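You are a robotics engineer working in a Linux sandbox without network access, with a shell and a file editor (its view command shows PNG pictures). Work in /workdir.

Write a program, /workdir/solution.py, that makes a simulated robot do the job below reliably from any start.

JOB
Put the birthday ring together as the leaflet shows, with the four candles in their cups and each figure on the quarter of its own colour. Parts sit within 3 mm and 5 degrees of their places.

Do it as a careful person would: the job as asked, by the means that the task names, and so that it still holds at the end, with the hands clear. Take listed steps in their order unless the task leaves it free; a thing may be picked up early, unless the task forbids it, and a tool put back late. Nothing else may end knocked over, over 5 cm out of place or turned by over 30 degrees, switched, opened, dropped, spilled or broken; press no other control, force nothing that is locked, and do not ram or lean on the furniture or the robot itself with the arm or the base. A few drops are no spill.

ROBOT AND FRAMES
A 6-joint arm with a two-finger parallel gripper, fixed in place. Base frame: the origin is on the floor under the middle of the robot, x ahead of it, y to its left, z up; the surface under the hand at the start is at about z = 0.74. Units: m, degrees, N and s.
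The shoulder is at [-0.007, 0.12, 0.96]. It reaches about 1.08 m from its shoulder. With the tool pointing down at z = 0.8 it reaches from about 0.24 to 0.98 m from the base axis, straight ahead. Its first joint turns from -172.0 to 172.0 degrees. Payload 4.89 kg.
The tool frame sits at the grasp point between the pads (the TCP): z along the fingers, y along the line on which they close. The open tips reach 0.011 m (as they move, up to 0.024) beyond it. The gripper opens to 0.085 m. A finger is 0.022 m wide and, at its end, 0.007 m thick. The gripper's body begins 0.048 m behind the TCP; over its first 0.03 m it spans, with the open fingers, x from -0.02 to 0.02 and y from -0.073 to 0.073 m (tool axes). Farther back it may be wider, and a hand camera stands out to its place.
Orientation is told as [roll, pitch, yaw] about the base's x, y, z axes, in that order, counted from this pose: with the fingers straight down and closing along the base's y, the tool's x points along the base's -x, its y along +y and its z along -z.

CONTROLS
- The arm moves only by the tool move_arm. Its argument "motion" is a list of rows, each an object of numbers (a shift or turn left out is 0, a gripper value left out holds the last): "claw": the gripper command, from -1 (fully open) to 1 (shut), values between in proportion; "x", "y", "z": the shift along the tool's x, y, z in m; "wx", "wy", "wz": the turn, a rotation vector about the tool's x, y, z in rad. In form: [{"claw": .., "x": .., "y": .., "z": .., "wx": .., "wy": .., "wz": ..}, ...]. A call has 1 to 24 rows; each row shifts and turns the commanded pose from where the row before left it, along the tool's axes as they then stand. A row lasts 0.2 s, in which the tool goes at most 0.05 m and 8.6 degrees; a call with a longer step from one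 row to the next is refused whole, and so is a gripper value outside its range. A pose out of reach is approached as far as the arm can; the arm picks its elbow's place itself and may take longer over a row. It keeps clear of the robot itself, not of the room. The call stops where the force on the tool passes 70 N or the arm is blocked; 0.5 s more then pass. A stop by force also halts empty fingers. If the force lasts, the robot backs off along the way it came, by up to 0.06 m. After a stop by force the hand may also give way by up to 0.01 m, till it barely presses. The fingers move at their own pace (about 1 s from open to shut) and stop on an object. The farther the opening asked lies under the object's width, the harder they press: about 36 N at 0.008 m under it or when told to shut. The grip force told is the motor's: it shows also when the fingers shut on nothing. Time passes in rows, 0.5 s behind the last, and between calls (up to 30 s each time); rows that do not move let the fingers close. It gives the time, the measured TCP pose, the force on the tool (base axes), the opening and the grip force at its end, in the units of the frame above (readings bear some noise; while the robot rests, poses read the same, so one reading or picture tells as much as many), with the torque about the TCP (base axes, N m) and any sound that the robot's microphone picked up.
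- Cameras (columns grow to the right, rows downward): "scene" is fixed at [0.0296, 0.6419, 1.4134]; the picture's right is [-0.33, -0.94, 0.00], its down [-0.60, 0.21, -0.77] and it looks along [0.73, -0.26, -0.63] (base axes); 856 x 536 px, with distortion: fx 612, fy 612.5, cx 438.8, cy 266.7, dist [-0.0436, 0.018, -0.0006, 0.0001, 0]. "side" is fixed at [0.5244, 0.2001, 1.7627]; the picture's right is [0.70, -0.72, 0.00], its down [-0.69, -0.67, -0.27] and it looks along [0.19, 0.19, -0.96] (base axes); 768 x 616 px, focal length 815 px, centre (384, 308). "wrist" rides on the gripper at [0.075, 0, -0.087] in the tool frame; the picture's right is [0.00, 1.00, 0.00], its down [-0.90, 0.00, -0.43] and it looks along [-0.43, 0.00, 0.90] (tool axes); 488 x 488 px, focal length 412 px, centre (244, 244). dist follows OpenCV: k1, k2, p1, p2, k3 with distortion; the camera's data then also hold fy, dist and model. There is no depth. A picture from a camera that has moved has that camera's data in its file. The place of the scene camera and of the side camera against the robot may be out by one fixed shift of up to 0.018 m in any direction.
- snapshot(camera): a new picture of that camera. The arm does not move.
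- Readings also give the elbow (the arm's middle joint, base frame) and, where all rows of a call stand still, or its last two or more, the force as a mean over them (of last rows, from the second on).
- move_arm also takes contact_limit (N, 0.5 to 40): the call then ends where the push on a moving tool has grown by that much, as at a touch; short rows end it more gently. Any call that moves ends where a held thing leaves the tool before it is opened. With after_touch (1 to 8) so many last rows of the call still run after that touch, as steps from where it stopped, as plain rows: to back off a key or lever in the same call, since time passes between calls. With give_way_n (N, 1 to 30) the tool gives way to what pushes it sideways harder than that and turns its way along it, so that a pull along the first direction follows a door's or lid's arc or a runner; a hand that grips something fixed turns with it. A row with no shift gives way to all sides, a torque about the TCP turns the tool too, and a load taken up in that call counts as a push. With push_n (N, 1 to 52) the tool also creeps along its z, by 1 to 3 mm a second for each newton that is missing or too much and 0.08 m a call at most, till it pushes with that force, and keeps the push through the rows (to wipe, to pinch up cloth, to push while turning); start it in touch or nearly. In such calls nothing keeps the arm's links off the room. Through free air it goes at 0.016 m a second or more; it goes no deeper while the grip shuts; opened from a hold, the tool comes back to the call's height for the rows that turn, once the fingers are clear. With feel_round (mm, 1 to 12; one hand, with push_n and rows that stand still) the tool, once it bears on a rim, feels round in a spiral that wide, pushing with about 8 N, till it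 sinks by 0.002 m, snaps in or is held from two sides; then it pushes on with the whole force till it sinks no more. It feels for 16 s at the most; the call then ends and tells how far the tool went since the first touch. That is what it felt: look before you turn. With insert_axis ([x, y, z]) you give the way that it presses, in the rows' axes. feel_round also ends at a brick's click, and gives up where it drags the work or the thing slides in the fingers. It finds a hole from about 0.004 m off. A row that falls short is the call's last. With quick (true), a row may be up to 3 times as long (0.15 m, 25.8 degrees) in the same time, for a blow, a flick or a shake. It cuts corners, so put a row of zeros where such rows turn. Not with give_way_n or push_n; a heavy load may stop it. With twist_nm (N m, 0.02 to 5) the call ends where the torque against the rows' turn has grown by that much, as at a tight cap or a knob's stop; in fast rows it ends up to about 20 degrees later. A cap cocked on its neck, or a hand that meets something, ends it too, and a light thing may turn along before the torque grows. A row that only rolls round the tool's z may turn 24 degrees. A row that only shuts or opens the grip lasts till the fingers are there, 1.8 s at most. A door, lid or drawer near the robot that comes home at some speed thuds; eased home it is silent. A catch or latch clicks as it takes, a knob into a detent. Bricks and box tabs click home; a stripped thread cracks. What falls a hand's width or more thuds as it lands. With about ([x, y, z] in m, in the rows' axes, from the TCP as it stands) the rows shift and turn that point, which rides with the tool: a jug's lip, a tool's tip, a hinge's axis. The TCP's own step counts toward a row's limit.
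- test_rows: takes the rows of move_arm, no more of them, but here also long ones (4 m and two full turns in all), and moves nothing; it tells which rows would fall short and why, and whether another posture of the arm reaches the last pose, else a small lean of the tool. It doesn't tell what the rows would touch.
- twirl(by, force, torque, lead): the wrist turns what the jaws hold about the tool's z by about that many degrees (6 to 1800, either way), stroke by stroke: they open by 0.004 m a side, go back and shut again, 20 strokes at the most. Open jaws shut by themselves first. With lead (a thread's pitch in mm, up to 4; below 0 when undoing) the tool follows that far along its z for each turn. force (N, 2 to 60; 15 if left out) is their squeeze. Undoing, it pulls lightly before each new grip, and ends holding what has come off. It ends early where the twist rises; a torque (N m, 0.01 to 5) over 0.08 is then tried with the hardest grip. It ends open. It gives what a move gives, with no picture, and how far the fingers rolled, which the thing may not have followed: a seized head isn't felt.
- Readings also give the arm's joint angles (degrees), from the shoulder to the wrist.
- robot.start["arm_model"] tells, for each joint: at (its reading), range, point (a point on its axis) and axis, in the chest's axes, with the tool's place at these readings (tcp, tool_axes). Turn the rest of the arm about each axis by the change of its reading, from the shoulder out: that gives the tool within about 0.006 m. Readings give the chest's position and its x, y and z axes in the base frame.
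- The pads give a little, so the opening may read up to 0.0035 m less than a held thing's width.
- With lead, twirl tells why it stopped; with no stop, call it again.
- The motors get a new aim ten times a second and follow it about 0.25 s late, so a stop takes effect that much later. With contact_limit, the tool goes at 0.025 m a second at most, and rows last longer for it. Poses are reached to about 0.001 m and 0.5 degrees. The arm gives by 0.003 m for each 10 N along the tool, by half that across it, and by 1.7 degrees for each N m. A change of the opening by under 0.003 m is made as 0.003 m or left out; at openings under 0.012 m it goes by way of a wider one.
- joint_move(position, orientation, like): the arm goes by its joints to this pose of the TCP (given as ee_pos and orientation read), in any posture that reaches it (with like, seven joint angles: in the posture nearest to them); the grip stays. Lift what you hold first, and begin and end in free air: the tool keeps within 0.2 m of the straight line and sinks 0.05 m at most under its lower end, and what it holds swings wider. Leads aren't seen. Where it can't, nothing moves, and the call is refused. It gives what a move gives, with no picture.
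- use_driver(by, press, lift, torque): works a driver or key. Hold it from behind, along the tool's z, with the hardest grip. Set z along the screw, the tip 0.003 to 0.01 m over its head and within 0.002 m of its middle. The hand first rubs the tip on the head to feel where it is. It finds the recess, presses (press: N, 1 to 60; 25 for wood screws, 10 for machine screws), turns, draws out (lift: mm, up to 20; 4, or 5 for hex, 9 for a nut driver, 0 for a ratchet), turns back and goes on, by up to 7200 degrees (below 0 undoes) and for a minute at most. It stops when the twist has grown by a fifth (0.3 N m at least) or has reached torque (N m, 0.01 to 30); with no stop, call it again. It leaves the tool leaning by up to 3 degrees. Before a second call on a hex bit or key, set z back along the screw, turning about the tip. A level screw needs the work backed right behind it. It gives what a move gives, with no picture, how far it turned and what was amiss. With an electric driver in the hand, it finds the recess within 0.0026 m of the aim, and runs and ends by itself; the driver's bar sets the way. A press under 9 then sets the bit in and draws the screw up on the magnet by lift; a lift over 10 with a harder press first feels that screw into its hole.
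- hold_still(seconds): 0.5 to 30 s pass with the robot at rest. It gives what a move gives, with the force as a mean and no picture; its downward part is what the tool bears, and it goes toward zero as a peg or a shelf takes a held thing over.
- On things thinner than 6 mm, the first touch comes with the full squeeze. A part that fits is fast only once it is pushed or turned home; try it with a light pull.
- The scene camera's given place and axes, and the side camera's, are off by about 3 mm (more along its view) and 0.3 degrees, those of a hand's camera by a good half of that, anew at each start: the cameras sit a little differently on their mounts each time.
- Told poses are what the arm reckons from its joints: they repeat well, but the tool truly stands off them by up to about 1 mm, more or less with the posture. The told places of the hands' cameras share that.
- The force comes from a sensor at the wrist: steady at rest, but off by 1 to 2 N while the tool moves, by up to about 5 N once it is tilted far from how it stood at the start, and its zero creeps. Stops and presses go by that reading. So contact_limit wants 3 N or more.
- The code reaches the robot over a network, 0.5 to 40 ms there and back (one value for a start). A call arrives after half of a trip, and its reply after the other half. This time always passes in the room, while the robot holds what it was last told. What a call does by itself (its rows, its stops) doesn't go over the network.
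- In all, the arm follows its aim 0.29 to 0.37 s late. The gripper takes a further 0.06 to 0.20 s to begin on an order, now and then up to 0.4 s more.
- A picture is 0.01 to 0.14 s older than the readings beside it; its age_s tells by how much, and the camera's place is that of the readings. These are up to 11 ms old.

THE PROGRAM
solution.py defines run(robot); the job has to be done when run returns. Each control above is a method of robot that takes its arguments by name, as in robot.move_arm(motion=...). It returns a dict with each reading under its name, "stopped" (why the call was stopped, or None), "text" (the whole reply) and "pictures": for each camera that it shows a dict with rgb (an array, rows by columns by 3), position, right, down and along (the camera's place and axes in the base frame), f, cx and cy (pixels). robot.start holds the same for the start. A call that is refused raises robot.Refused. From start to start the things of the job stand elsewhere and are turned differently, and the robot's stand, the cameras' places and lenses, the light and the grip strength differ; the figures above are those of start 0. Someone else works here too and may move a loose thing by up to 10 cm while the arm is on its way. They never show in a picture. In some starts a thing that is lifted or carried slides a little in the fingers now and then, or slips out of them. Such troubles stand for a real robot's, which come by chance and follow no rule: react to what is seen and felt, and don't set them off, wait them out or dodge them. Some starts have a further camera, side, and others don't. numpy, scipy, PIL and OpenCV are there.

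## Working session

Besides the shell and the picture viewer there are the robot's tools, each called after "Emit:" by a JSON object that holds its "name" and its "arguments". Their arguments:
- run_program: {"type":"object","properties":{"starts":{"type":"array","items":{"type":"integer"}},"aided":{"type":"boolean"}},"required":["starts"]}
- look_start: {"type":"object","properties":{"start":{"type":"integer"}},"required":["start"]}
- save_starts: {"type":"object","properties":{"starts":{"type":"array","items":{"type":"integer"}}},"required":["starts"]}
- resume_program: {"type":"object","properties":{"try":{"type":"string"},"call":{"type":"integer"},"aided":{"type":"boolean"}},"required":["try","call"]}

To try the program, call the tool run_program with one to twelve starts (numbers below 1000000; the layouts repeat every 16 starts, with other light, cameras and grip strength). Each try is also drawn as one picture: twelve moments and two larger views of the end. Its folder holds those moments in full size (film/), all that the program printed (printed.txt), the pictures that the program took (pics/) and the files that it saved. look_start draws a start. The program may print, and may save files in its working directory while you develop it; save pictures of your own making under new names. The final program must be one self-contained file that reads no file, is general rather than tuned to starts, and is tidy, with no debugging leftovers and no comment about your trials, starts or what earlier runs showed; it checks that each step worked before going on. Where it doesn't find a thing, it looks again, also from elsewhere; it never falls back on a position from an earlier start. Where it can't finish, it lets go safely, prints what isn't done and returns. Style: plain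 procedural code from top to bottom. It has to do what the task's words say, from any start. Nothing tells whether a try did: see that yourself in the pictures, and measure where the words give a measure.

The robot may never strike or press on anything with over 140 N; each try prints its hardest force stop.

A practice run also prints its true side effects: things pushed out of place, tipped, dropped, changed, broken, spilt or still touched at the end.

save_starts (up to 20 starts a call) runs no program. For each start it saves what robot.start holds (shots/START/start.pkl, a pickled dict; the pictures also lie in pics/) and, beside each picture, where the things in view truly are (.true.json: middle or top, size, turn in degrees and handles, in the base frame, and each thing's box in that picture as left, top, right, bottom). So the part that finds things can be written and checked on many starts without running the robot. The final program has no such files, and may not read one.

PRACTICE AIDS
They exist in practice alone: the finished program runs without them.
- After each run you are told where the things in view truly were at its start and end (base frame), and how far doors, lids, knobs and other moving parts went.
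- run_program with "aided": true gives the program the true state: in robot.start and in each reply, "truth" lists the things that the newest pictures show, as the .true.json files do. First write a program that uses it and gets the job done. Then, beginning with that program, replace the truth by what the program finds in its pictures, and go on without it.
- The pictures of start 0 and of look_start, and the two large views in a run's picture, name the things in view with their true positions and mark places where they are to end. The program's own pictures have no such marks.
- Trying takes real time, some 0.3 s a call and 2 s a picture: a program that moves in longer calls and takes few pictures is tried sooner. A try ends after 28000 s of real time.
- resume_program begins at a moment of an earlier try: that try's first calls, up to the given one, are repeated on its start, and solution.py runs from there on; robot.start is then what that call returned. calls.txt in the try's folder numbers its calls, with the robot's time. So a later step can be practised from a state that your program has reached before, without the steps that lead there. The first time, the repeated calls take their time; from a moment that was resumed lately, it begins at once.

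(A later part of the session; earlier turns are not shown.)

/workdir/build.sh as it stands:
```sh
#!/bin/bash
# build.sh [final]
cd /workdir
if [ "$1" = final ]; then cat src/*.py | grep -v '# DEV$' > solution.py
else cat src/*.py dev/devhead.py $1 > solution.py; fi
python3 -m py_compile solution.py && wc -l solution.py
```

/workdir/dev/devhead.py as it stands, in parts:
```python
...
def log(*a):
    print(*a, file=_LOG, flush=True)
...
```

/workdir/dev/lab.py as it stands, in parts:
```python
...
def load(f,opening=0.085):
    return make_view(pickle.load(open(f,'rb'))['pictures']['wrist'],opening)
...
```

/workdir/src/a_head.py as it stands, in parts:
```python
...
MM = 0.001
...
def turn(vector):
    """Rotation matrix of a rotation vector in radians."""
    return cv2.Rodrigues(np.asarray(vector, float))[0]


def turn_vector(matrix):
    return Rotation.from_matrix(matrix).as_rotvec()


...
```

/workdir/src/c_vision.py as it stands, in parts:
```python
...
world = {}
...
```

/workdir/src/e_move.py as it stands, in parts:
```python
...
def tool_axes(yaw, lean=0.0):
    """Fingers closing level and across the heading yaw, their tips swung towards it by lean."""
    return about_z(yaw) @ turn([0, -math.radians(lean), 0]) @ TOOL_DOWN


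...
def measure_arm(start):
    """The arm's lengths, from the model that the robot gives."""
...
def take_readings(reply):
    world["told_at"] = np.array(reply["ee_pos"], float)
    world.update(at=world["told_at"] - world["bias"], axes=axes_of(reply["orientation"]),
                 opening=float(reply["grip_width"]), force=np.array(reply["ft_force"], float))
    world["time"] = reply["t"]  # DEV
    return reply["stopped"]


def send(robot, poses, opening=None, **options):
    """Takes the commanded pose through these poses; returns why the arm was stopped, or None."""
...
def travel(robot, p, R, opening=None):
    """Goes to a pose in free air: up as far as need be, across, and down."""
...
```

Emit:
{"name": "run_program", "arguments": {"starts": [13,3], "aided": true}}

```text
start 13: the program crashed; ended at 293 s after 184 calls; force stops 0; side effects: none; picture: runs/010_start13/film.png
truly, at the start (base frame, m): ring quarter middle [0.665, 0.473, 0.751], turned -60.0 degrees; candle cup middle [0.421, 0.483, 0.758], turned -47.0 degrees; birthday candle middle [0.693, 0.21, 0.794], turned -46.0 degrees; wooden toadstool middle [0.75, 0.156, 0.773], turned -46.0 degrees; ring quarter middle [0.397, 0.636, 0.77], turned -47.0 degrees; candle cup middle [0.468, 0.526, 0.758], turned -47.0 degrees; birthday candle middle [0.739, 0.254, 0.794], turned -46.0 degrees; wooden beehive middle [0.306, 0.613, 0.771], turned -47.0 degrees; ring quarter middle [0.879, 0.211, 0.77], turned -46.0 degrees; candle cup middle [0.515, 0.57, 0.758], turned -47.0 degrees; birthday candle middle [0.785, 0.299, 0.794], turned -46.0 degrees; wooden spruce middle [0.813, 0.092, 0.782], turned -46.0 degrees; ring quarter middle [0.464, 0.697, 0.77], turned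 -47.0 degrees; candle cup middle [0.562, 0.613, 0.758], turned -47.0 degrees; birthday candle middle [0.831, 0.343, 0.794], turned -46.0 degrees; wooden egg middle [0.364, 0.55, 0.772], turned -47.0 degrees
truly, at the end (base frame, m): ring quarter middle [0.637, 0.402, 0.751], turned -60.0 degrees; candle cup middle [0.421, 0.483, 0.758], turned -47.0 degrees; birthday candle middle [0.693, 0.21, 0.794], turned -46.0 degrees; wooden toadstool middle [0.75, 0.156, 0.773], turned -46.0 degrees; ring quarter middle [0.527, 0.432, 0.751], turned 30.0 degrees; candle cup middle [0.477, 0.35, 0.761], turned -85.0 degrees; birthday candle middle [0.739, 0.254, 0.794], turned -46.0 degrees; wooden beehive middle [0.306, 0.613, 0.771], turned -47.0 degrees; ring quarter middle [0.497, 0.322, 0.751], turned 120.0 degrees; candle cup middle [0.555, 0.451, 0.761], turned -176.0 degrees; birthday candle middle [0.785, 0.299, 0.794], turned -46.0 degrees; wooden spruce middle [0.813, 0.092, 0.782], turned -46.0 degrees; ring quarter middle [0.607, 0.292, 0.751], turned -150.0 degrees; candle cup middle [0.656, 0.373, 0.761], turned 95.0 degrees; birthday candle middle [0.831, 0.343, 0.794], turned -46.0 degrees; wooden egg middle [0.364, 0.55, 0.772], turned -47.0 degrees
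Traceback (most recent call last):
  File "solution.py", line 1537, in run
    do_step(robot, kind, colour)
    ~~~~~~~^^^^^^^^^^^^^^^^^^^^^
  File "solution.py", line 1523, in do_step
    pick_up(robot, part, grip)
    ~~~~~~~^^^^^^^^^^^^^^^^^^^
  File "solution.py", line 1431, in pick_up
    p, R = grip_pose(part, grip)
           ~~~~~~~~~^^^^^^^^^^^^
  File "solution.py", line 1041, in grip_pose
    yaw, lean, where = grip
    ^^^^^^^^^^^^^^^^
TypeError: cannot unpack non-iterable NoneType object

start 3: the program crashed; ended at 476 s after 287 calls; force stops 0; side effects: none; picture: runs/010_start3/film.png
truly, at the start (base frame, m): ring quarter middle [0.705, 0.516, 0.751], turned -52.0 degrees; candle cup middle [0.452, 0.513, 0.758], turned -47.0 degrees; birthday candle middle [0.703, 0.262, 0.794], turned -45.0 degrees; wooden toadstool middle [0.761, 0.21, 0.773], turned -45.0 degrees; ring quarter middle [0.427, 0.666, 0.77], turned -47.0 degrees; candle cup middle [0.499, 0.557, 0.758], turned -47.0 degrees; birthday candle middle [0.748, 0.308, 0.794], turned -45.0 degrees; wooden beehive middle [0.336, 0.642, 0.771], turned -47.0 degrees; ring quarter middle [0.889, 0.268, 0.77], turned -45.0 degrees; candle cup middle [0.545, 0.601, 0.758], turned -47.0 degrees; birthday candle middle [0.793, 0.353, 0.794], turned -45.0 degrees; wooden spruce middle [0.826, 0.147, 0.782], turned -45.0 degrees; ring quarter middle [0.492, 0.728, 0.77], turned -47.0 degrees; candle cup middle [0.592, 0.645, 0.758], turned -47.0 degrees; birthday candle middle [0.838, 0.399, 0.794], turned -45.0 degrees; wooden egg middle [0.394, 0.58, 0.772], turned -47.0 degrees
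truly, at the end (base frame, m): ring quarter middle [0.578, 0.38, 0.751], turned -54.0 degrees; candle cup middle [0.452, 0.514, 0.758], turned -47.0 degrees; birthday candle middle [0.703, 0.262, 0.794], turned -45.0 degrees; wooden toadstool middle [0.56, 0.409, 0.776], turned 180.0 degrees; ring quarter middle [0.466, 0.397, 0.751], turned 37.0 degrees; candle cup middle [0.535, 0.244, 0.761], turned 14.0 degrees; birthday candle middle [0.748, 0.308, 0.794], turned -45.0 degrees; wooden beehive middle [0.437, 0.379, 0.774], turned -138.0 degrees; ring quarter middle [0.448, 0.284, 0.751], turned 126.0 degrees; candle cup middle [0.426, 0.311, 0.761], turned -75.0 degrees; birthday candle middle [0.793, 0.353, 0.794], turned -45.0 degrees; wooden spruce middle [0.466, 0.255, 0.785], turned 3.0 degrees; ring quarter middle [0.561, 0.267, 0.751], turned -144.0 degrees; candle cup middle [0.492, 0.42, 0.761], turned 176.0 degrees; birthday candle middle [0.838, 0.399, 0.794], turned -45.0 degrees; wooden egg middle [0.59, 0.285, 0.776], turned 43.0 degrees
Traceback (most recent call last):
  File "solution.py", line 1537, in run
    do_step(robot, kind, colour)
    ~~~~~~~^^^^^^^^^^^^^^^^^^^^^
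  File "solution.py", line 1520, in do_step
    choices = [(*choose_grip(part, seat), part) for part in loose]
                 ~~~~~~~~~~~^^^^^^^^^^^^
  File "solution.py", line 1154, in choose_grip
    settings[key] = best_setting(in_hand, target, others)[0] + 0.03 * slant * lies(part)
                    ~~~~~~~~~~~~^^^^^^^^^^^^^^^^^^^^^^^^^
  File "solution.py", line 1125, in best_setting
    inward = bearing(world["site"]["p"] - target["p"])
                                          ~~~~~~^^^^^
TypeError: 'NoneType' object is not subscriptable
```

```bash
cd /workdir; for s in 13 3; do echo == $s; grep -E "^STEP|^SET|^FELT|in hand|close |calib" runs/010_start$s/log.txt | tr -s ' ' | cut -c1-230; done
```

```text
== 13
STEP quarter red red quarter p [0.5947 0.4328 0.74 ] tilt 0.0 yaw -60.15 0.0 (0, 0, 90) seat [0.5647 0.3628 0.74 ] time 44.9 6.17276736
 close red quarter p [0.5939 0.4338 0.7389] tilt 0.0 yaw -60.30 0.8426966292134831 TRUE err [-1.2 0.7 -1.1] tilt 0 yaw -60.0 [ -1.83 -88.97 25.28]
 in hand red quarter share 0.76 seen 157 [ -1.57 -26.04 25.37] [-0. -0. 0.07] TRUE err [-1.9 1.5 -0.9] tilt 0 yaw -60.0 | free 0.85 [ -1.88 -25.81 25.08] [-0.44 -0.69 -0.14]
 in hand red quarter share 0.73 seen 157 [ -1.7 -26.35 25.37] [-0. -0. 0.29] TRUE err [-2.2 0.5 -0.8] tilt 0 yaw -60.0 | free 0.89 [ -1.98 -26.31 25.38] [ 0.25 -0.73 -0.03]
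SET quarter red True left [ 0.12 0.69 -1.17] F [ 0.1 -0.1 0.4]
calibrated 7 0.9149706015377658 [ 0.19 1.19 -1.38] [ 0.012 0.005 -0.008] TRUE err [-0.4 0.2 -0. ] tilt 0 yaw -60.0
STEP quarter yellow yellow quarter p [0.3367 0.5807 0.759 ] tilt 0.0 yaw -47.24 0.0 (0, 0, 90) seat [0.5658 0.3631 0.74 ] time 97.7 8.151646534
 close yellow quarter p [0.3372 0.5815 0.7593] tilt 0.0 yaw -47.28 0.8267148014440433 TRUE err [-0.7 0.1 0.3] tilt 0 yaw -47.0 [ -0.16 -87.44 24.55]
 in hand yellow quarter share 0.81 seen 156 [ 0.23 -25.93 24.32] [-0. -0. 0.21] TRUE err [-1.5 1.1 0.7] tilt 0 yaw -47.0 | free 0.81 [ 0.1 -25.69 24.26] [-0.59 -0.31 0.1 ]
 in hand yellow quarter share 0.90 seen 157 [ 0.31 -26.06 24.32] [-0. -0. 0.13] TRUE err [-1.5 0.2 0.3] tilt 0 yaw 30.0 | free 0.89 [ 0.2 -25.91 24.19] [-0.31 -0.28 0.03]
SET quarter yellow True left [0.13 0.03 0.29] F [-0.2 0.6 0.6]
STEP quarter green green quarter p [0.8209 0.1558 0.759 ] tilt 0.0 yaw -46.02 0.0 (0, 0, 90) seat [0.5664 0.3625 0.74 ] time 133.4 8.697932122
 close green quarter p [0.82 0.1556 0.7591] tilt 0.0 yaw -46.06 0.7532228360957642 TRUE err [-1.1 0.5 0.1] tilt 0 yaw -46.0 [ 0.42 -87.34 26.96]
 in hand green quarter share 0.75 seen 166 [ 1.02 -25.95 26.74] [-0. -0. 0.08] TRUE err [-1. 0.3 0.2] tilt 0 yaw -46.0 | free 0.91 [ 0.77 -25.97 26.23] [-0.12 -0.76 0.04]
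 in hand green quarter share 0.86 seen 166 [ 1.06 -25.98 26.74] [ 0. -0. -0.03] TRUE err [-0.2 0.5 -0.7] tilt 0 yaw 119.0 | free 0.90 [ 0.93 -26.05 26.24] [ 0.1 -0.43 0.01]
SET quarter green True left [ 0.13 -0.16 0.21] F [0.1 0.4 0.8]
STEP quarter blue blue quarter p [0.4029 0.6419 0.759 ] tilt 0.0 yaw -47.19 0.0 (0, 0, 90) seat [0.5656 0.3625 0.74 ] time 167.1 9.507760636
 close blue quarter p [0.4028 0.6424 0.7595] tilt 0.0 yaw -47.33 0.7192982456140351 TRUE err [-2. -0.1 0.5] tilt 0 yaw -47.0 [ 1.03 -90.73 22.73]
 in hand blue quarter share 0.78 seen 153 [ 1.34 -26.05 22.66] [-0. -0. -0.34] TRUE err [-1.3 0.6 0.7] tilt 0 yaw -47.0 | free 0.86 [ 1.15 -25.79 22.63] [-0.45 -0.54 -0.65]
 in hand blue quarter share 0.78 seen 153 [ 1.39 -26.04 22.66] [-0. -0. -0.07] TRUE err [-0.5 0.4 0.7] tilt 1 yaw -150.0 | free 0.81 [ 1.16 -25.87 22.58] [-0.14 -0.53 -0.33]
SET quarter blue True left [-0.35 0.23 0.82] F [-0.1 -0.1 0.9]
STEP cup red cup p [0.5606 0.614 0.759 ] tilt 0.0 yaw 48.15 0.005213146022087131 (45, 0, 0) seat [0.6551 0.3746 0.762 ] time 200.4 10.059325377
 close cup p [0.5609 0.6139 0.7597] tilt 0.1 yaw -139.04 0.984375 TRUE err [-1.1 0.9 0.6] tilt 0 yaw -47.0 [-1.03 -0.52 27.2 ]
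 in hand cup share 0.98 seen 47 [-1.2 -0.29 41.19] [-0. 0. -0.] TRUE err [-1.2 1.1 0.6] tilt 0 yaw -47.0 | free 0.96 [-1.26 -0.3 41.32] [-0.01 0.04 0. ]
 in hand cup share 0.94 seen 48 [-1.2 -0.14 41.19] [-0. -0. 0.] TRUE err [-1.5 0.3 0.2] tilt 0 yaw 95.0 | free 0.96 [-0.98 -0.13 40.88] [-0.05 0.05 -0. ]
SET cup red True left [-0.19 -0.14 0.76] F [-0.2 0.1 0.9]
STEP cup yellow cup p [0.5135 0.5702 0.759 ] tilt 0.0 yaw 139.17 0.005986043624746174 (45, 0, 0) seat [0.5545 0.4525 0.762 ] time 235.1 10.567433256
 close cup p [0.5138 0.5701 0.7597] tilt 0.1 yaw -144.93 0.9949748743718593 TRUE err [-1.2 0.1 0.6] tilt 0 yaw -47.0 [-1.22 -0.65 27.34]
 in hand cup share 0.96 seen 47 [-1.38 -0.34 41.34] [ 0. 0. -0.] TRUE err [-0.3 0.5 0.5] tilt 0 yaw -47.0 | free 0.96 [-1.4 -0.34 41.44] [0.03 0.13 0. ]
 in hand cup share 0.51 seen 53 [-0.29 -0.08 41.34] [ 0. -0. 0.] TRUE err [-0.8 1.5 0.8] tilt 0 yaw -176.0 | free 0.43 [-1.02 -0.18 42.58] [0.02 0.41 0. ]
SET cup yellow True left [-0.29 -0.36 1.01] F [0. 0.2 1. ]
STEP cup green cup p [0.4666 0.5266 0.759 ] tilt 0.0 yaw 176.68 0.006923691706590603 (45, 0, 0) seat [0.4772 0.3512 0.762 ] time 264.3 11.004771271
 close cup p [0.4672 0.5269 0.7594] tilt 0.1 yaw -154.40 0.9948717948717949 TRUE err [-0.8 0.9 0.3] tilt 0 yaw -47.0 [-1.06 0.26 27.47]
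 in hand cup share 0.96 seen 48 [-1.32 -0.22 41.47] [-0. -0. -0.] TRUE err [-0.3 0.7 0.3] tilt 0 yaw -47.0 | free 0.96 [-1.01 -0.16 41.07] [-0.07 0.27 0. ]
 in hand cup share 0.92 seen 49 [-1.41 -0.19 41.47] [ 0. -0. 0.] TRUE err [-0.2 0.8 0.9] tilt 0 yaw -85.0 | free 0.92 [-1.09 -0.28 40.98] [-0.02 -0.06 -0. ]
SET cup green True left [-0.45 0.29 0.58] F [0.2 0.3 0.8]
STEP cup blue cup p [0.7576 0.8533 0.7554] tilt 5.9 yaw 152.94 inf None seat [0.5775 0.2724 0.762 ] time 293.4 11.387719191
== 3
STEP quarter red red quarter p [0.6402 0.4653 0.74 ] tilt 0.0 yaw -51.95 0.0 (0, 0, 90) seat [0.5102 0.3353 0.74 ] time 39.5 5.883704039
 close red quarter p [0.6387 0.4671 0.7399] tilt 0.0 yaw -51.88 0.8348968105065666 TRUE err [-3. 0.8 -0.1] tilt 0 yaw -52.0 [ -1.28 -89.36 25.23]
 in hand red quarter share 0.76 seen 174 [ -0.06 -27.23 25.05] [-0. -0. 1.14] TRUE err [-2.5 1.4 0.2] tilt 0 yaw -53.0 | free 0.75 [ -0.23 -26.96 25.15] [-0.51 -0.33 0.91]
 in hand red quarter share 0.84 seen 178 [ -0.11 -27.38 25.05] [-0. -0. 0.11] TRUE err [-3.2 0.3 -0.1] tilt 0 yaw -52.0 | free 0.89 [ -0.29 -27.45 25.18] [ 0.31 -0.4 -0.06]
SET quarter red True left [ 0.45 -0.32 0.19] F [0. 0.2 0.6]
calibrated 7 0.9322033898305084 [ 1.34 1.62 -0.02] [ 0.098 -0.002 -0.033] TRUE err [-0.5 0.5 -0. ] tilt 0 yaw -52.0
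STEP quarter yellow yellow quarter p [0.3674 0.6108 0.759 ] tilt 0.0 yaw -46.50 0.0 (0, 0, 90) seat [0.5133 0.3345 0.74 ] time 90.7 7.813072491
 close yellow quarter p [0.3676 0.6111 0.7592] tilt 0.0 yaw -46.62 0.8640776699029126 TRUE err [-0.9 0.4 0.2] tilt 0 yaw -47.0 [ -0.26 -89.18 24.37]
 in hand yellow quarter share 0.89 seen 148 [ 0.09 -25.89 24.05] [ 0. 0. -0.03] TRUE err [-1.4 0.4 0.3] tilt 0 yaw -47.0 | free 0.84 [ 0. -25.76 23.66] [-0.26 -0.28 -0.04]
 in hand yellow quarter share 0.89 seen 149 [ 0.08 -25.91 24.05] [ 0. 0. -0.] TRUE err [-0.6 -0. -0.1] tilt 0 yaw 38.0 | free 0.90 [ 0.04 -25.83 23.57] [-0.17 -0.3 0.06]
SET quarter yellow True left [ 0.14 -0.26 0.23] F [0.3 0.5 0.5]
STEP quarter green green quarter p [0.8316 0.2118 0.759 ] tilt 0.0 yaw -44.67 0.0 (0, 0, 90) seat [0.5133 0.3344 0.74 ] time 124.0 8.35982748
 close green quarter p [0.8313 0.2112 0.7592] tilt 0.0 yaw -44.53 0.8254901960784313 TRUE err [-1.3 0.6 0.2] tilt 0 yaw -45.0 [ -0.7 -89.66 23.64]
 in hand green quarter share 0.78 seen 147 [ -0.6 -26.05 23.78] [-0. -0. 0.1] TRUE err [-1.3 0.6 0.4] tilt 0 yaw -45.0 | free 0.93 [ -0.83 -26.03 23.44] [-0.12 -0.65 0.03]
 in hand green quarter share 0.96 seen 150 [ -0.53 -25.98 23.78] [ 0. 0. -0.06] TRUE err [-0.5 0.4 0.2] tilt 0 yaw 128.0 | free 0.95 [ -0.62 -25.85 23.5 ] [-0.21 -0.25 -0.11]
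SET quarter green True left [-0.67 -0.62 0.41] F [-0.1 0. 0.3]
STEP quarter blue blue quarter p [0.4328 0.6727 0.759 ] tilt 0.0 yaw -46.36 0.0 (0, 0, 90) seat [0.513 0.3342 0.74 ] time 159.4 9.130862297
 close blue quarter p [0.4331 0.6728 0.7591] tilt 0.0 yaw -46.58 0.8568702290076335 TRUE err [-0.5 0.1 0.1] tilt 0 yaw -47.0 [ 0.09 -89.72 25.47]
 in hand blue quarter share 0.84 seen 153 [ 0.42 -25.85 25.27] [0. 0. 0.02] TRUE err [-1.3 0.3 0.2] tilt 0 yaw -47.0 | free 0.86 [ 0.12 -25.76 24.4 ] [-0.14 -0.85 -0.06]
 in hand blue quarter share 0.77 seen 153 [ 0.43 -25.87 25.27] [0. 0. 0.05] TRUE err [-0.5 0.8 0.4] tilt 0 yaw -142.0 | free 0.87 [ 0.34 -25.72 24.86] [-0.23 -0.31 -0.04]
SET quarter blue True left [-0.03 0.53 0.31] F [-0.7 0. 0.6]
STEP cup red cup p [0.5912 0.647 0.759 ] tilt 0.0 yaw 67.41 0.005163192712682985 (45, 0, 0) seat [0.5999 0.3591 0.762 ] time 192.8 9.691883437
 close cup p [0.5913 0.6458 0.7595] tilt 0.1 yaw -83.99 0.8691099476439791 TRUE err [-0.7 0.8 0.4] tilt 0 yaw -47.0 [-0.04 -0.82 26.81]
 in hand cup share 0.83 seen 48 [-0.5 -0.72 40.81] [ 0. -0. -0.] TRUE err [0.6 0.2 0.3] tilt 0 yaw -47.0 | free 0.92 [ 0.23 -0.27 39.65] [-0.01 -0.11 -0. ]
 in hand cup share 0.92 seen 51 [-0.53 -0.49 40.81] [ 0. -0. 0.] TRUE err [-0.5 0.4 0.8] tilt 0 yaw -77.0 | free 1.00 [ 0.13 -0.24 39.7 ] [-0.02 -0.2 -0. ]
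SET cup red True left [-0.38 -0.03 11.57] F [0.2 0.2 0.1]
 in hand cup share 0.90 seen 51 [-0.6 -0.39 40.81] [-0. -0. 0.] TRUE err [-0.1 0.7 0.4] tilt 0 yaw -77.0 | free 1.00 [-0.04 -0.16 39.92] [ 0.07 -0.21 0. ]
FELT left [-1.48 -2.93 -0.94] F [ 4.4 -1.7 9.3]
STEP cup yellow cup p [0.5975 0.3563 0.762 ] tilt 0.0 yaw 164.25 0.00162662562139775 (30, 0, 0) seat [0.4887 0.4208 0.762 ] time 239.7 10.247105477
 close cup p [0.5974 0.3559 0.7629] tilt 0.3 yaw -154.78 0.9846153846153847 TRUE err [-0.6 -0.1 0.8] tilt 0 yaw -79.0 [ 0.09 0.16 27.38]
 in hand cup share 1.00 seen 51 [ 0.06 -0.08 41.38] [-0. -0. 0.] TRUE err [-0.5 0.7 0.9] tilt 0 yaw -79.0 | free 0.98 [ 0.4 -0.06 40.82] [ 0. 0.01 -0. ]
 in hand cup share 0.38 seen 53 [ 0.98 0.2 41.38] [ 0. -0. 0.] TRUE err [-0.5 0.9 0.5] tilt 0 yaw 175.0 | free 0.88 [-0.51 -0.16 43.88] [-0.03 1. 0. ]
SET cup yellow True left [0.06 0.5 0.98] F [0.1 0.3 0.6]
STEP cup green cup p [0.5435 0.603 0.759 ] tilt 0.0 yaw 86.79 0.005944852833829714 (45, 0, 0) seat [0.4259 0.3092 0.762 ] time 267.3 10.671327897
 close cup p [0.5449 0.602 0.7593] tilt 0.1 yaw -68.97 0.8505154639175257 TRUE err [-0.1 1. 0.2] tilt 0 yaw -47.0 [ 0.12 -0.87 27.83]
 in hand cup share 0.82 seen 51 [ 0.06 -0.43 41.83] [ 0. -0. 0.] TRUE err [0.7 0.3 0.2] tilt 0 yaw -47.0 | free 0.98 [ 0.92 -0.25 40.2 ] [ 0.01 0.05 -0. ]
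 in hand cup share 0.79 seen 52 [ 0.06 -0.3 41.83] [ 0. -0. 0.] TRUE err [-0.2 0.6 0. ] tilt 1 yaw -75.0 | free 0.98 [ 0.81 -0.18 40.23] [ 0.06 -0.12 0. ]
SET cup green True left [ 0.52 0.36 14.15] F [0.2 0.2 0.4]
 in hand cup share 0.73 seen 52 [ 0.09 -0.1 41.83] [ 0. -0. 0.] TRUE err [0.2 0.9 0. ] tilt 0 yaw -75.0 | free 0.98 [ 0.98 -0.12 40.05] [0.08 0.07 0. ]
FELT left [-1.49 2.26 -0.26] F [0.2 0. 0.6]
STEP cup blue cup p [0.4972 0.5583 0.759 ] tilt 0.0 yaw 141.13 0.006623283999482112 (45, 0, 0) seat [0.5374 0.2467 0.762 ] time 299.9 11.158505977
 close cup p [0.4982 0.5579 0.7595] tilt 0.1 yaw -71.46 0.8636363636363636 TRUE err [0.2 0.9 0.4] tilt 0 yaw -47.0 [-0.78 -0.33 28.34]
 in hand cup share 0.94 seen 50 [-0.84 -0.45 42.34] [-0. -0. 0.] TRUE err [ 0.3 -0.1 0.4] tilt 0 yaw -47.0 | free 0.96 [-0.16 -0.24 41.17] [-0.04 0.06 0. ]
 in hand cup share 0.92 seen 53 [-0.91 -0.47 42.34] [ 0. -0. 0.] TRUE err [-0.1 0.9 0.3] tilt 0 yaw 15.0 | free 0.96 [-0.21 -0.28 41.17] [-0.04 0.09 0. ]
SET cup blue True left [ 0.13 -0.18 13.74] F [-0.3 0.3 0.1]
 in hand cup share 0.90 seen 52 [-0.84 -0.31 42.34] [ 0. -0. 0.] TRUE err [-0.6 1.4 0.9] tilt 0 yaw 16.0 | free 0.96 [-0.32 -0.18 41.29] [ 0.04 -0.16 0. ]
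FELT left [-1.37 -0.67 -0.96] F [-0.1 -0.1 0.3]
STEP toadstool red toadstool p [0.7599 0.2109 0.759 ] tilt 0.0 yaw -167.68 0.00101711224045971 (15, 0, 0) seat [0.5554 0.4126 0.762 ] time 330.9 11.583166849
 close toadstool p [0.7607 0.2104 0.7599] tilt 0.1 yaw -178.28 0.8954703832752613 TRUE err [-0.4 0.4 1.1] tilt 0 yaw -45.0 [-0.96 -0.13 35. ]
 in hand toadstool share 0.89 seen 100 [-1.04 -0.13 49. ] [ 0. -0. 0.] TRUE err [-0.4 0.3 1.4] tilt 0 yaw -45.0 | free 0.91 [-1.27 -0.19 48.49] [ 0.01 -1.07 0. ]
 in hand toadstool share 0.80 seen 103 [-1.16 -0.11 49. ] [ 0. 0. -0.] TRUE err [-0.7 0.8 1.6] tilt 0 yaw -180.0 | free 0.90 [-1.06 -0.1 48.28] [-0.07 -0.89 -0. ]
SET toadstool red True left [-0.02 0.39 1.16] F [-0.3 0.3 0.2]
STEP beehive yellow beehive p [0.3352 0.6428 0.759 ] tilt 0.0 yaw 102.74 0.004915552111085504 (60, 0, 0) seat [0.4345 0.3812 0.762 ] time 364.8 12.519681451
 close beehive p [0.3356 0.6423 0.7603] tilt 0.2 yaw 76.62 0.8768768768768769 TRUE err [-0.4 0.4 0.8] tilt 0 yaw -47.0 [ 0.12 -0. 24.02]
 in hand beehive share 0.77 seen 84 [ 0.07 -0.1 38.02] [ 0.01 0. -0. ] TRUE err [-0.2 0.4 0.9] tilt 0 yaw -47.0 | free 0.82 [ 0.24 -0.13 37.68] [ 0.19 -0.13 0. ]
 in hand beehive share 0.79 seen 82 [ 0.07 0.1 38.02] [-0. 0. -0.] TRUE err [-0.9 0.2 1.6] tilt 0 yaw -138.0 | free 0.79 [ 0.37 0.05 37.38] [-0.08 -0.17 -0. ]
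SET beehive yellow True left [-0.08 -0.18 1.36] F [0. 0.3 0.6]
STEP spruce green spruce p [0.8248 0.1483 0.759 ] tilt 0.0 yaw -64.91 0.009610136121628556 (15, 0, 0) seat [0.4687 0.2553 0.762 ] time 398.3 13.054328384
 close spruce p [0.8249 0.1472 0.7596] tilt 0.2 yaw 20.16 0.7944785276073619 TRUE err [-1. 0.3 1. ] tilt 0 yaw -45.0 [ 2.47 -0.95 25.52]
 in hand spruce share 0.54 seen 118 [ 2.72 -0.32 39.52] [ 0. -0. -0.] TRUE err [-0.4 -0.1 1.1] tilt 0 yaw -44.0 | free 0.70 [ 3.4 -0.4 37.55] [ 0.14 -0.49 -0. ]
 in hand spruce share 0.55 seen 122 [ 2.66 -0.63 39.52] [-0.04 0. 0. ] TRUE err [-0.5 -0.1 0.6] tilt 0 yaw 3.0 | free 0.71 [ 3.25 -0.12 37.94] [-0.07 -0.39 -0.01]
SET spruce green True left [ 0.05 0.11 14.55] F [0.1 0.1 0.3]
 in hand spruce share 0.42 seen 122 [ 2.6 -0.82 39.52] [ 0. 0. -0.] TRUE err [-0.3 0.4 1. ] tilt 0 yaw 4.0 | free 0.70 [ 3.37 -0.31 37.53] [ 0.07 -0.58 -0.01]
FELT left [-1.55 1.41 0.45] F [0. 0.1 0.4]
STEP egg blue egg p [0.3934 0.5808 0.759 ] tilt 0.0 yaw 98.37 0.0082293155671847 (60, 0, 0) seat [0.5897 0.2892 0.762 ] time 431.9 13.611154052
 close egg p [0.394 0.5805 0.7598] tilt 0.1 yaw 81.75 0.8295081967213115 TRUE err [-0. 0.5 1.3] tilt 0 yaw -47.0 [-0.8 -1.62 28.52]
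 in hand egg share 0.57 seen 102 [-0.81 -0.99 42.52] [-0.01 0. 0. ] TRUE err [ 0.4 -0.1 0.4] tilt 2 yaw -47.0 | free 0.74 [ 0.39 -0.94 40. ] [ 0.91 -0.8 0.02]
 in hand egg share 0.61 seen 108 [-1.54 0.17 42.52] [0.01 0. 0. ] TRUE err [-1.7 0.6 0.5] tilt 2 yaw 43.0 | free 0.74 [-0.17 -0.41 41.06] [ 0.53 -0.11 -0. ]
SET egg blue True left [-0.73 -0.24 12.17] F [-0.1 0.5 0.2]
 in hand egg share 0.62 seen 108 [-1.65 0.04 42.52] [-0. -0. -0.] TRUE err [-2.3 0.4 0.7] tilt 2 yaw 43.0 | free 0.65 [-0.23 -0.18 41.03] [ 0.26 -0.27 -0.01]
FELT left [-1.33 -3.43 -0.03] F [ 3.7 -0.9 8.1]
```

View /workdir/runs/010_start3/film.png

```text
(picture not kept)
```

```bash
cd /workdir; cat >> dev/lab.py <<'E'
def run_views(d):
    pics=sorted(glob.glob(d+'/pics/*_wrist.png'))
    pics=[p for p in pics if not os.path.basename(p).startswith('000_')]
    return pics
def at(d,n):
    v,st,T=pickle.load(open(d+'/v%03d.pkl'%n,'rb'))
    v['rgb']=cv2.imread(run_views(d)[n-1])[:,:,::-1].copy()
    world.update(st); v['T']=T
    return v
E
awk '/^STEP cup green/,/^STEP cup blue/' runs/010_start3/log.txt | tr -s ' ' | cut -c1-250;  awk '/^STEP cup red/,/^STEP cup yellow/' runs/010_start3/log.txt | tr -s ' ' | cut -c1-250 | tail -22
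```

```text
STEP cup green cup p [0.5435 0.603 0.759 ] tilt 0.0 yaw 86.79 0.005944852833829714 (45, 0, 0) seat [0.4259 0.3092 0.762 ] time 267.3 10.671327897
 move 19 {} t 272.0 [0.5427 0.6036 0.8515] [-0.3, 0.2, 44.9] err [-0.78 0.62 -0.64] [-0.35 -0.07 -0.1 ] F [-0.1, 0.3, -0.1] [-0.04, -0.01, 0.01] w 0.0599 0.1 
 picture 57
 refit cup p [0.5445 0.6021 0.759 ] tilt 0.0 yaw -157.81 share 1.00 seen 99 moved [ 1.06 -0.94 0. ] TRUE err [-0.5 1.1 -0.1] tilt 0 yaw -47.0
 move 1 {} t 273.6 [0.5441 0.6028 0.8269] [-0.3, 0.2, 45.4] err [-0.45 0.76 -0.24] [-0.35 -0.07 0.4 ] F [0.4, 0.4, -0.1] [-0.07, 0.06, 0.01] w 0.0329 0.1 
 move 11 {'contact_limit': 5} t 276.5 [0.5441 0.6031 0.787 ] [-0.3, 0.2, 45.4] err [-0.45 1.06 -0.14] [-0.35 -0.07 0.4 ] F [0.0, -0.1, 0.5] [0.03, 0.01, 0.03] w 0.0329 0.1 
 picture 58
 close cup p [0.5449 0.602 0.7593] tilt 0.1 yaw -68.97 0.8505154639175257 TRUE err [-0.1 1. 0.2] tilt 0 yaw -47.0 [ 0.12 -0.87 27.83]
 move 1 {} t 278.0 [0.5442 0.6031 0.787 ] [-0.4, 0.2, 45.4] err [-0.35 1.06 -0.13] [-0.42 -0.14 0.4 ] F [0.6, 0.1, 0.4] [-0.06, 0.01, 0.03] w 0.017 35.4 mean force: [0.38, 0.07, 0.28]
 picture 59
 in hand cup share 0.82 seen 51 [ 0.06 -0.43 41.83] [ 0. -0. 0.] TRUE err [0.7 0.3 0.2] tilt 0 yaw -47.0 | free 0.98 [ 0.92 -0.25 40.2 ] [ 0.01 0.05 -0. ]
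 move 7 {'contact_limit': 25} t 280.2 [0.5441 0.603 0.8105] [-0.3, 0.2, 45.4] err [-0.44 0.96 -0.62] [-0.35 -0.07 0.4 ] F [0.3, 0.5, -0.4] [-0.06, 0.04, 0.0] w 0.017 35.7 
 move 12 {} t 283.3 [0.4267 0.3103 0.8402] [-0.6, 0.1, 17.4] err [0.78 0.38 0.35] [-0.22 -0.17 0.19] F [0.0, 0.4, 0.4] [-0.05, 0.01, 0.01] w 0.017 35.0 
 picture 60
 in hand cup share 0.79 seen 52 [ 0.06 -0.3 41.83] [ 0. -0. 0.] TRUE err [-0.2 0.6 0. ] tilt 1 yaw -75.0 | free 0.98 [ 0.81 -0.18 40.23] [ 0.06 -0.12 0. ]
 refit yellow quarter p [0.5112 0.3361 0.74 ] tilt 0.0 yaw 36.65 share 0.98 seen 84 moved [-0.15 0.03 0. ] TRUE err [-0.9 0.7 0. ] tilt 0 yaw 37.0
 refit cup p [0.4894 0.4228 0.762 ] tilt 0.0 yaw -45.80 share 0.00 seen 0 moved [0. 0. 0.] TRUE err [-0.6 0.8 -0.1] tilt 0 yaw 176.0
 move 2 {} t 284.5 [0.4263 0.3103 0.816 ] [-0.6, -0.2, 17.5] err [0.35 0.5 0.14] [-0.13 -0.46 0.29] F [-0.2, 0.2, 0.5] [-0.01, -0.02, 0.03] w 0.017 35.9 
 move 2 {} t 285.6 [0.4262 0.3105 0.8159] [-0.1, 0.3, 17.3] err [0.25 0.7 0.04] [0.2 0.17 0.09] F [0.0, 0.4, 0.3] [-0.05, -0.01, 0.02] w 0.017 34.9 
 move 2 {} t 286.7 [0.4263 0.3104 0.8159] [-0.5, 0.3, 17.3] err [0.35 0.6 0.04] [-0.19 0.05 0.09] F [0.2, 0.0, 0.1] [0.01, 0.03, 0.02] w 0.017 34.9 
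 move 5 {'contact_limit': 4} t 288.4 [0.4264 0.3103 0.8102] [-0.4, 0.3, 17.3] err [0.42 0.36 0.35] [0.1 0.03 0.09] F [-0.1, 0.4, -0.1] [-0.07, -0.01, 0.02] w 0.017 35.3 
 move 4 {'contact_limit': 4} t 289.9 [0.4262 0.3105 0.8059] [-0.4, 0.3, 17.3] err [0.22 0.56 0.05] [0.1 0.03 0.09] F [-0.1, 0.5, 0.3] [-0.06, -0.03, 0.03] w 0.017 35.9 
 move 16 {'contact_limit': 4} t 291.3 [0.4265 0.3103 0.804 ] [-0.5, 0.3, 17.3] err [ 0.52 0.36 18.15] [0. 0. 0.09] F [0.2, 0.2, 0.4] [-0.01, 0.01, 0.03] w 0.017 35.5 stopped in row 5: the force on the tool changed by as much as was asked; the command
SET cup green True left [ 0.52 0.36 14.15] F [0.2 0.2 0.4]
 picture 61
 in hand cup share 0.73 seen 52 [ 0.09 -0.1 41.83] [ 0. -0. 0.] TRUE err [0.2 0.9 0. ] tilt 0 yaw -75.0 | free 0.98 [ 0.98 -0.12 40.05] [0.08 0.07 0. ]
 move 1 {'push_n': 12, 'feel_round': 3, 'insert_axis': [-0.006046187293925776, 0.006787543904875043, 0.9999586855800323]} t 296.8 [0.4245 0.3122 0.7896] [-0.4, 0.4, 17.3] err [ -1.68 1.75 -14.41] [0.07 0.13 0.09] F [0.2, 0.0, 0.6] [0.01, 0.01, 0.03] 
FELT left [-1.49 2.26 -0.26] F [0.2 0. 0.6]
 move 1 {} t 298.1 [0.4245 0.3122 0.7896] [-0.4, 0.4, 17.3] err [0. 0. 0.] [0.07 0.13 0.09] F [0.2, 0.0, 0.3] [0.01, 0.02, 0.03] w 0.0311 0.0 mean force: [-0.01, 0.11, 0.43]
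 move 6 {} t 299.9 [0.4245 0.3126 0.8539] [-0.4, 0.4, 17.3] err [-0.16 -0.24 -0.7 ] [0.07 0.13 0.09] F [0.0, 0.4, -0.4] [-0.05, 0.01, -0.01] w 0.0311 0.1 
 picture 62
 refit cup p [0.4237 0.3115 0.762 ] tilt 0.0 yaw -156.41 share 0.95 seen 99 moved [-2.21 2.28 -0. ] TRUE err [-0.3 0.5 -0.1] tilt 0 yaw -75.0
STEP cup blue cup p [0.4972 0.5583 0.759 ] tilt 0.0 yaw 141.13 0.006623283999482112 (45, 0, 0) seat [0.5374 0.2467 0.762 ] time 299.9 11.158505977
 picture 48
 in hand cup share 0.83 seen 48 [-0.5 -0.72 40.81] [ 0. -0. -0.] TRUE err [0.6 0.2 0.3] tilt 0 yaw -47.0 | free 0.92 [ 0.23 -0.27 39.65] [-0.01 -0.11 -0. ]
 move 7 {'contact_limit': 25} t 208.4 [0.5906 0.6465 0.8106] [-0.1, 0.3, 45.2] err [-0.62 0.72 -0.53] [-0.28 0.14 0.2 ] F [-0.3, 0.1, 0.1] [0.0, -0.07, 0.01] w 0.017 29.6 
 move 11 {} t 211.3 [0.5995 0.36 0.8385] [0.0, 0.3, 15.2] err [ 0.06 0.22 -0.34] [0.06 0.01 0.38] F [0.2, 0.2, -0.3] [-0.03, 0.03, -0.01] w 0.017 29.8 
 picture 49
 in hand cup share 0.92 seen 51 [-0.53 -0.49 40.81] [ 0. -0. 0.] TRUE err [-0.5 0.4 0.8] tilt 0 yaw -77.0 | free 1.00 [ 0.13 -0.24 39.7 ] [-0.02 -0.2 -0. ]
 refit red quarter p [0.5126 0.3343 0.74 ] tilt 0.0 yaw -51.79 share 0.95 seen 232 moved [-0.6 -0.36 0. ] TRUE err [-1.1 0.1 -0. ] tilt 0 yaw -52.0
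 refit blue quarter p [0.5126 0.3332 0.74 ] tilt 0.0 yaw -141.49 share 0.91 seen 134 moved [-0.35 -1.06 -0. ] TRUE err [-1.3 -0.7 0. ] tilt 0 yaw -142.0
 move 2 {} t 212.5 [0.5991 0.3601 0.815 ] [0.0, 0.4, 14.9] err [0.3 0.95 0.17] [0.03 0.11 0.08] F [-0.1, 0.0, -0.1] [0.0, -0.01, 0.02] w 0.017 30.0 
 move 5 {'contact_limit': 4} t 214.2 [0.5997 0.3594 0.8086] [0.0, 0.4, 14.9] err [ 0.82 0.27 -0.23] [ 0. -0. 0.08] F [0.0, 0.3, 0.1] [-0.03, -0.02, 0.02] w 0.017 29.4 
 move 4 {'contact_limit': 4} t 215.7 [0.5985 0.3592 0.8044] [0.0, 0.4, 14.9] err [-0.38 0.07 -0.43] [ 0. -0. 0.08] F [-0.3, 0.4, 0.1] [-0.04, -0.06, 0.0] w 0.017 29.1 
 move 16 {'contact_limit': 4} t 217.6 [0.5985 0.3591 0.8004] [0.0, 0.5, 14.9] err [-0.38 -0.03 15.57] [-0.03 0.1 0.08] F [0.2, 0.2, 0.1] [-0.01, 0.04, 0.02] w 0.017 29.7 stopped in row 7: the force on the tool changed by as much as was asked; the com
SET cup red True left [-0.38 -0.03 11.57] F [0.2 0.2 0.1]
 picture 50
 in hand cup share 0.90 seen 51 [-0.6 -0.39 40.81] [-0. -0. 0.] TRUE err [-0.1 0.7 0.4] tilt 0 yaw -77.0 | free 1.00 [-0.04 -0.16 39.92] [ 0.07 -0.21 0. ]
 move 1 {'push_n': 12, 'feel_round': 3, 'insert_axis': [-0.008726247272502489, -0.00062822778261587, 0.999961728236832]} t 235.7 [0.5974 0.3562 0.7879] [-0.2, 0.1, 13.9] err [ -1.18 -2.99 -12.51] [-0.12 -0.34 -0.92] F [4.4, -1.7, 9.3] [0.05, -0.08, 0
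FELT left [-1.48 -2.93 -0.94] F [ 4.4 -1.7 9.3]
 move 1 {} t 237.8 [0.5974 0.3561 0.7879] [-0.2, 0.1, 13.9] err [ 0. -0.1 0. ] [-0.12 -0.34 -0.92] F [0.2, 0.5, 0.0] [-0.06, 0.03, 0.02] w 0.0311 0.1 mean force: [0.2, 0.2, 0.28]
 move 6 {} t 239.7 [0.5951 0.3565 0.8499] [-0.2, 0.5, 14.9] err [-2.74 0.18 -3. ] [-0.22 0.05 0.08] F [0.4, 0.1, -0.2] [0.0, 0.05, 0.02] w 0.0311 0.2 
 picture 51
 refit cup p [0.5975 0.3563 0.762 ] tilt 0.0 yaw 164.25 share 1.00 seen 99 moved [-1.79 -2.34 -0. ] TRUE err [-0.5 0.3 -0.1] tilt 0 yaw -79.0
STEP cup yellow cup p [0.5975 0.3563 0.762 ] tilt 0.0 yaw 164.25 0.00162662562139775 (30, 0, 0) seat [0.4887 0.4208 0.762 ] time 239.7 10.247105477
```

```bash
cd /workdir; cat > dev/ex3.py <<'E'
def run(robot):
    world.update(mount=np.zeros(6), gains=np.ones(3, np.float32), table=0.74, bias=np.zeros(3), offsets=[],
                 boards=[], leaflet=None, parts=[], held=None, site=None, calibrated=False)
    measure_arm(robot.start); take_readings(robot.start); world["aim"] = (world["at"], world["axes"])
    P=np.array([0.55,0.3,0.9]); R=tool_axes(35,30)
    travel(robot,P,R)
    def go(tag,ds,**o):
        p0,R0=world['at'],world['axes']
        p,Q=world['aim']; poses=[]
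        for d in ds:
            p=p+np.array(d[:3])*MM; Q=turn(np.radians(d[3:]))@Q if len(d)>3 else Q; poses.append((p,Q))
        send(robot,poses,**o)
        log('X',tag,'d',((world['at']-p0)*1000).round(1),np.degrees(turn_vector(world['axes']@R0.T)).round(1),'err',((world['at']-p)*1000).round(1),np.degrees(turn_vector(world['axes']@Q.T)).round(1))
    for k in range(8): go('creep x',[(0.3,0,0)])
    for k in range(8): go('creep y',[(0,0.3,0)])
    for k in range(6): go('creep rz',[(0,0,0,0,0,0.2)])
    for k in range(6): go('creep rx',[(0,0,0,0.2,0,0)])
    for k in range(4): go('down',[(0,0,-1.3)]*5,contact_limit=4)
    for k in range(10): go('wig4',[(4,4,0,0,0,2.5),(-4,-4,0,0,0,-2.5)])
    for k in range(10): go('wig8',[(8,8,0,0,0,5),(-8,-8,0,0,0,-5)])
    for k in range(10): go('wig4 still',[(4,4,0,0,0,2.5),(0,0,0),(-4,-4,0,0,0,-2.5),(0,0,0)])
E
./build.sh dev/ex3.py
```

```text
1593 solution.py
```

Emit:
{"name": "run_program", "arguments": {"starts": [3], "aided": true}}

```text
start 3: the program ran to its end; ended at 71 s after 63 calls; force stops 0; side effects: none; picture: runs/011_start3/film.png
truly, at the start (base frame, m): ring quarter middle [0.705, 0.516, 0.751], turned -52.0 degrees; candle cup middle [0.452, 0.513, 0.758], turned -47.0 degrees; birthday candle middle [0.703, 0.262, 0.794], turned -45.0 degrees; wooden toadstool middle [0.761, 0.21, 0.773], turned -45.0 degrees; ring quarter middle [0.427, 0.666, 0.77], turned -47.0 degrees; candle cup middle [0.499, 0.557, 0.758], turned -47.0 degrees; birthday candle middle [0.748, 0.308, 0.794], turned -45.0 degrees; wooden beehive middle [0.336, 0.642, 0.771], turned -47.0 degrees; ring quarter middle [0.889, 0.268, 0.77], turned -45.0 degrees; candle cup middle [0.545, 0.601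, 0.758], turned -47.0 degrees; birthday candle middle [0.793, 0.353, 0.794], turned -45.0 degrees; wooden spruce middle [0.826, 0.147, 0.782], turned -45.0 degrees; ring quarter middle [0.492, 0.728, 0.77], turned -47.0 degrees; candle cup middle [0.592, 0.645, 0.758], turned -47.0 degrees; birthday candle middle [0.838, 0.399, 0.794], turned -45.0 degrees; wooden egg middle [0.394, 0.58, 0.772], turned -47.0 degrees
truly, at the end (base frame, m): ring quarter middle [0.705, 0.516, 0.751], turned -52.0 degrees; candle cup middle [0.452, 0.513, 0.758], turned -47.0 degrees; birthday candle middle [0.703, 0.262, 0.794], turned -45.0 degrees; wooden toadstool middle [0.761, 0.21, 0.773], turned -45.0 degrees; ring quarter middle [0.427, 0.666, 0.77], turned -47.0 degrees; candle cup middle [0.499, 0.557, 0.758], turned -47.0 degrees; birthday candle middle [0.748, 0.308, 0.794], turned -45.0 degrees; wooden beehive middle [0.336, 0.642, 0.771], turned -47.0 degrees; ring quarter middle [0.889, 0.268, 0.77], turned -45.0 degrees; candle cup middle [0.545, 0.601, 0.758], turned -47.0 degrees; birthday candle middle [0.793, 0.353, 0.794], turned -45.0 degrees; wooden spruce middle [0.826, 0.147, 0.782], turned -45.0 degrees; ring quarter middle [0.492, 0.728, 0.77], turned -47.0 degrees; candle cup middle [0.592, 0.645, 0.758], turned -47.0 degrees; birthday candle middle [0.838, 0.399, 0.794], turned -45.0 degrees; wooden egg middle [0.394, 0.58, 0.772], turned -47.0 degrees
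```

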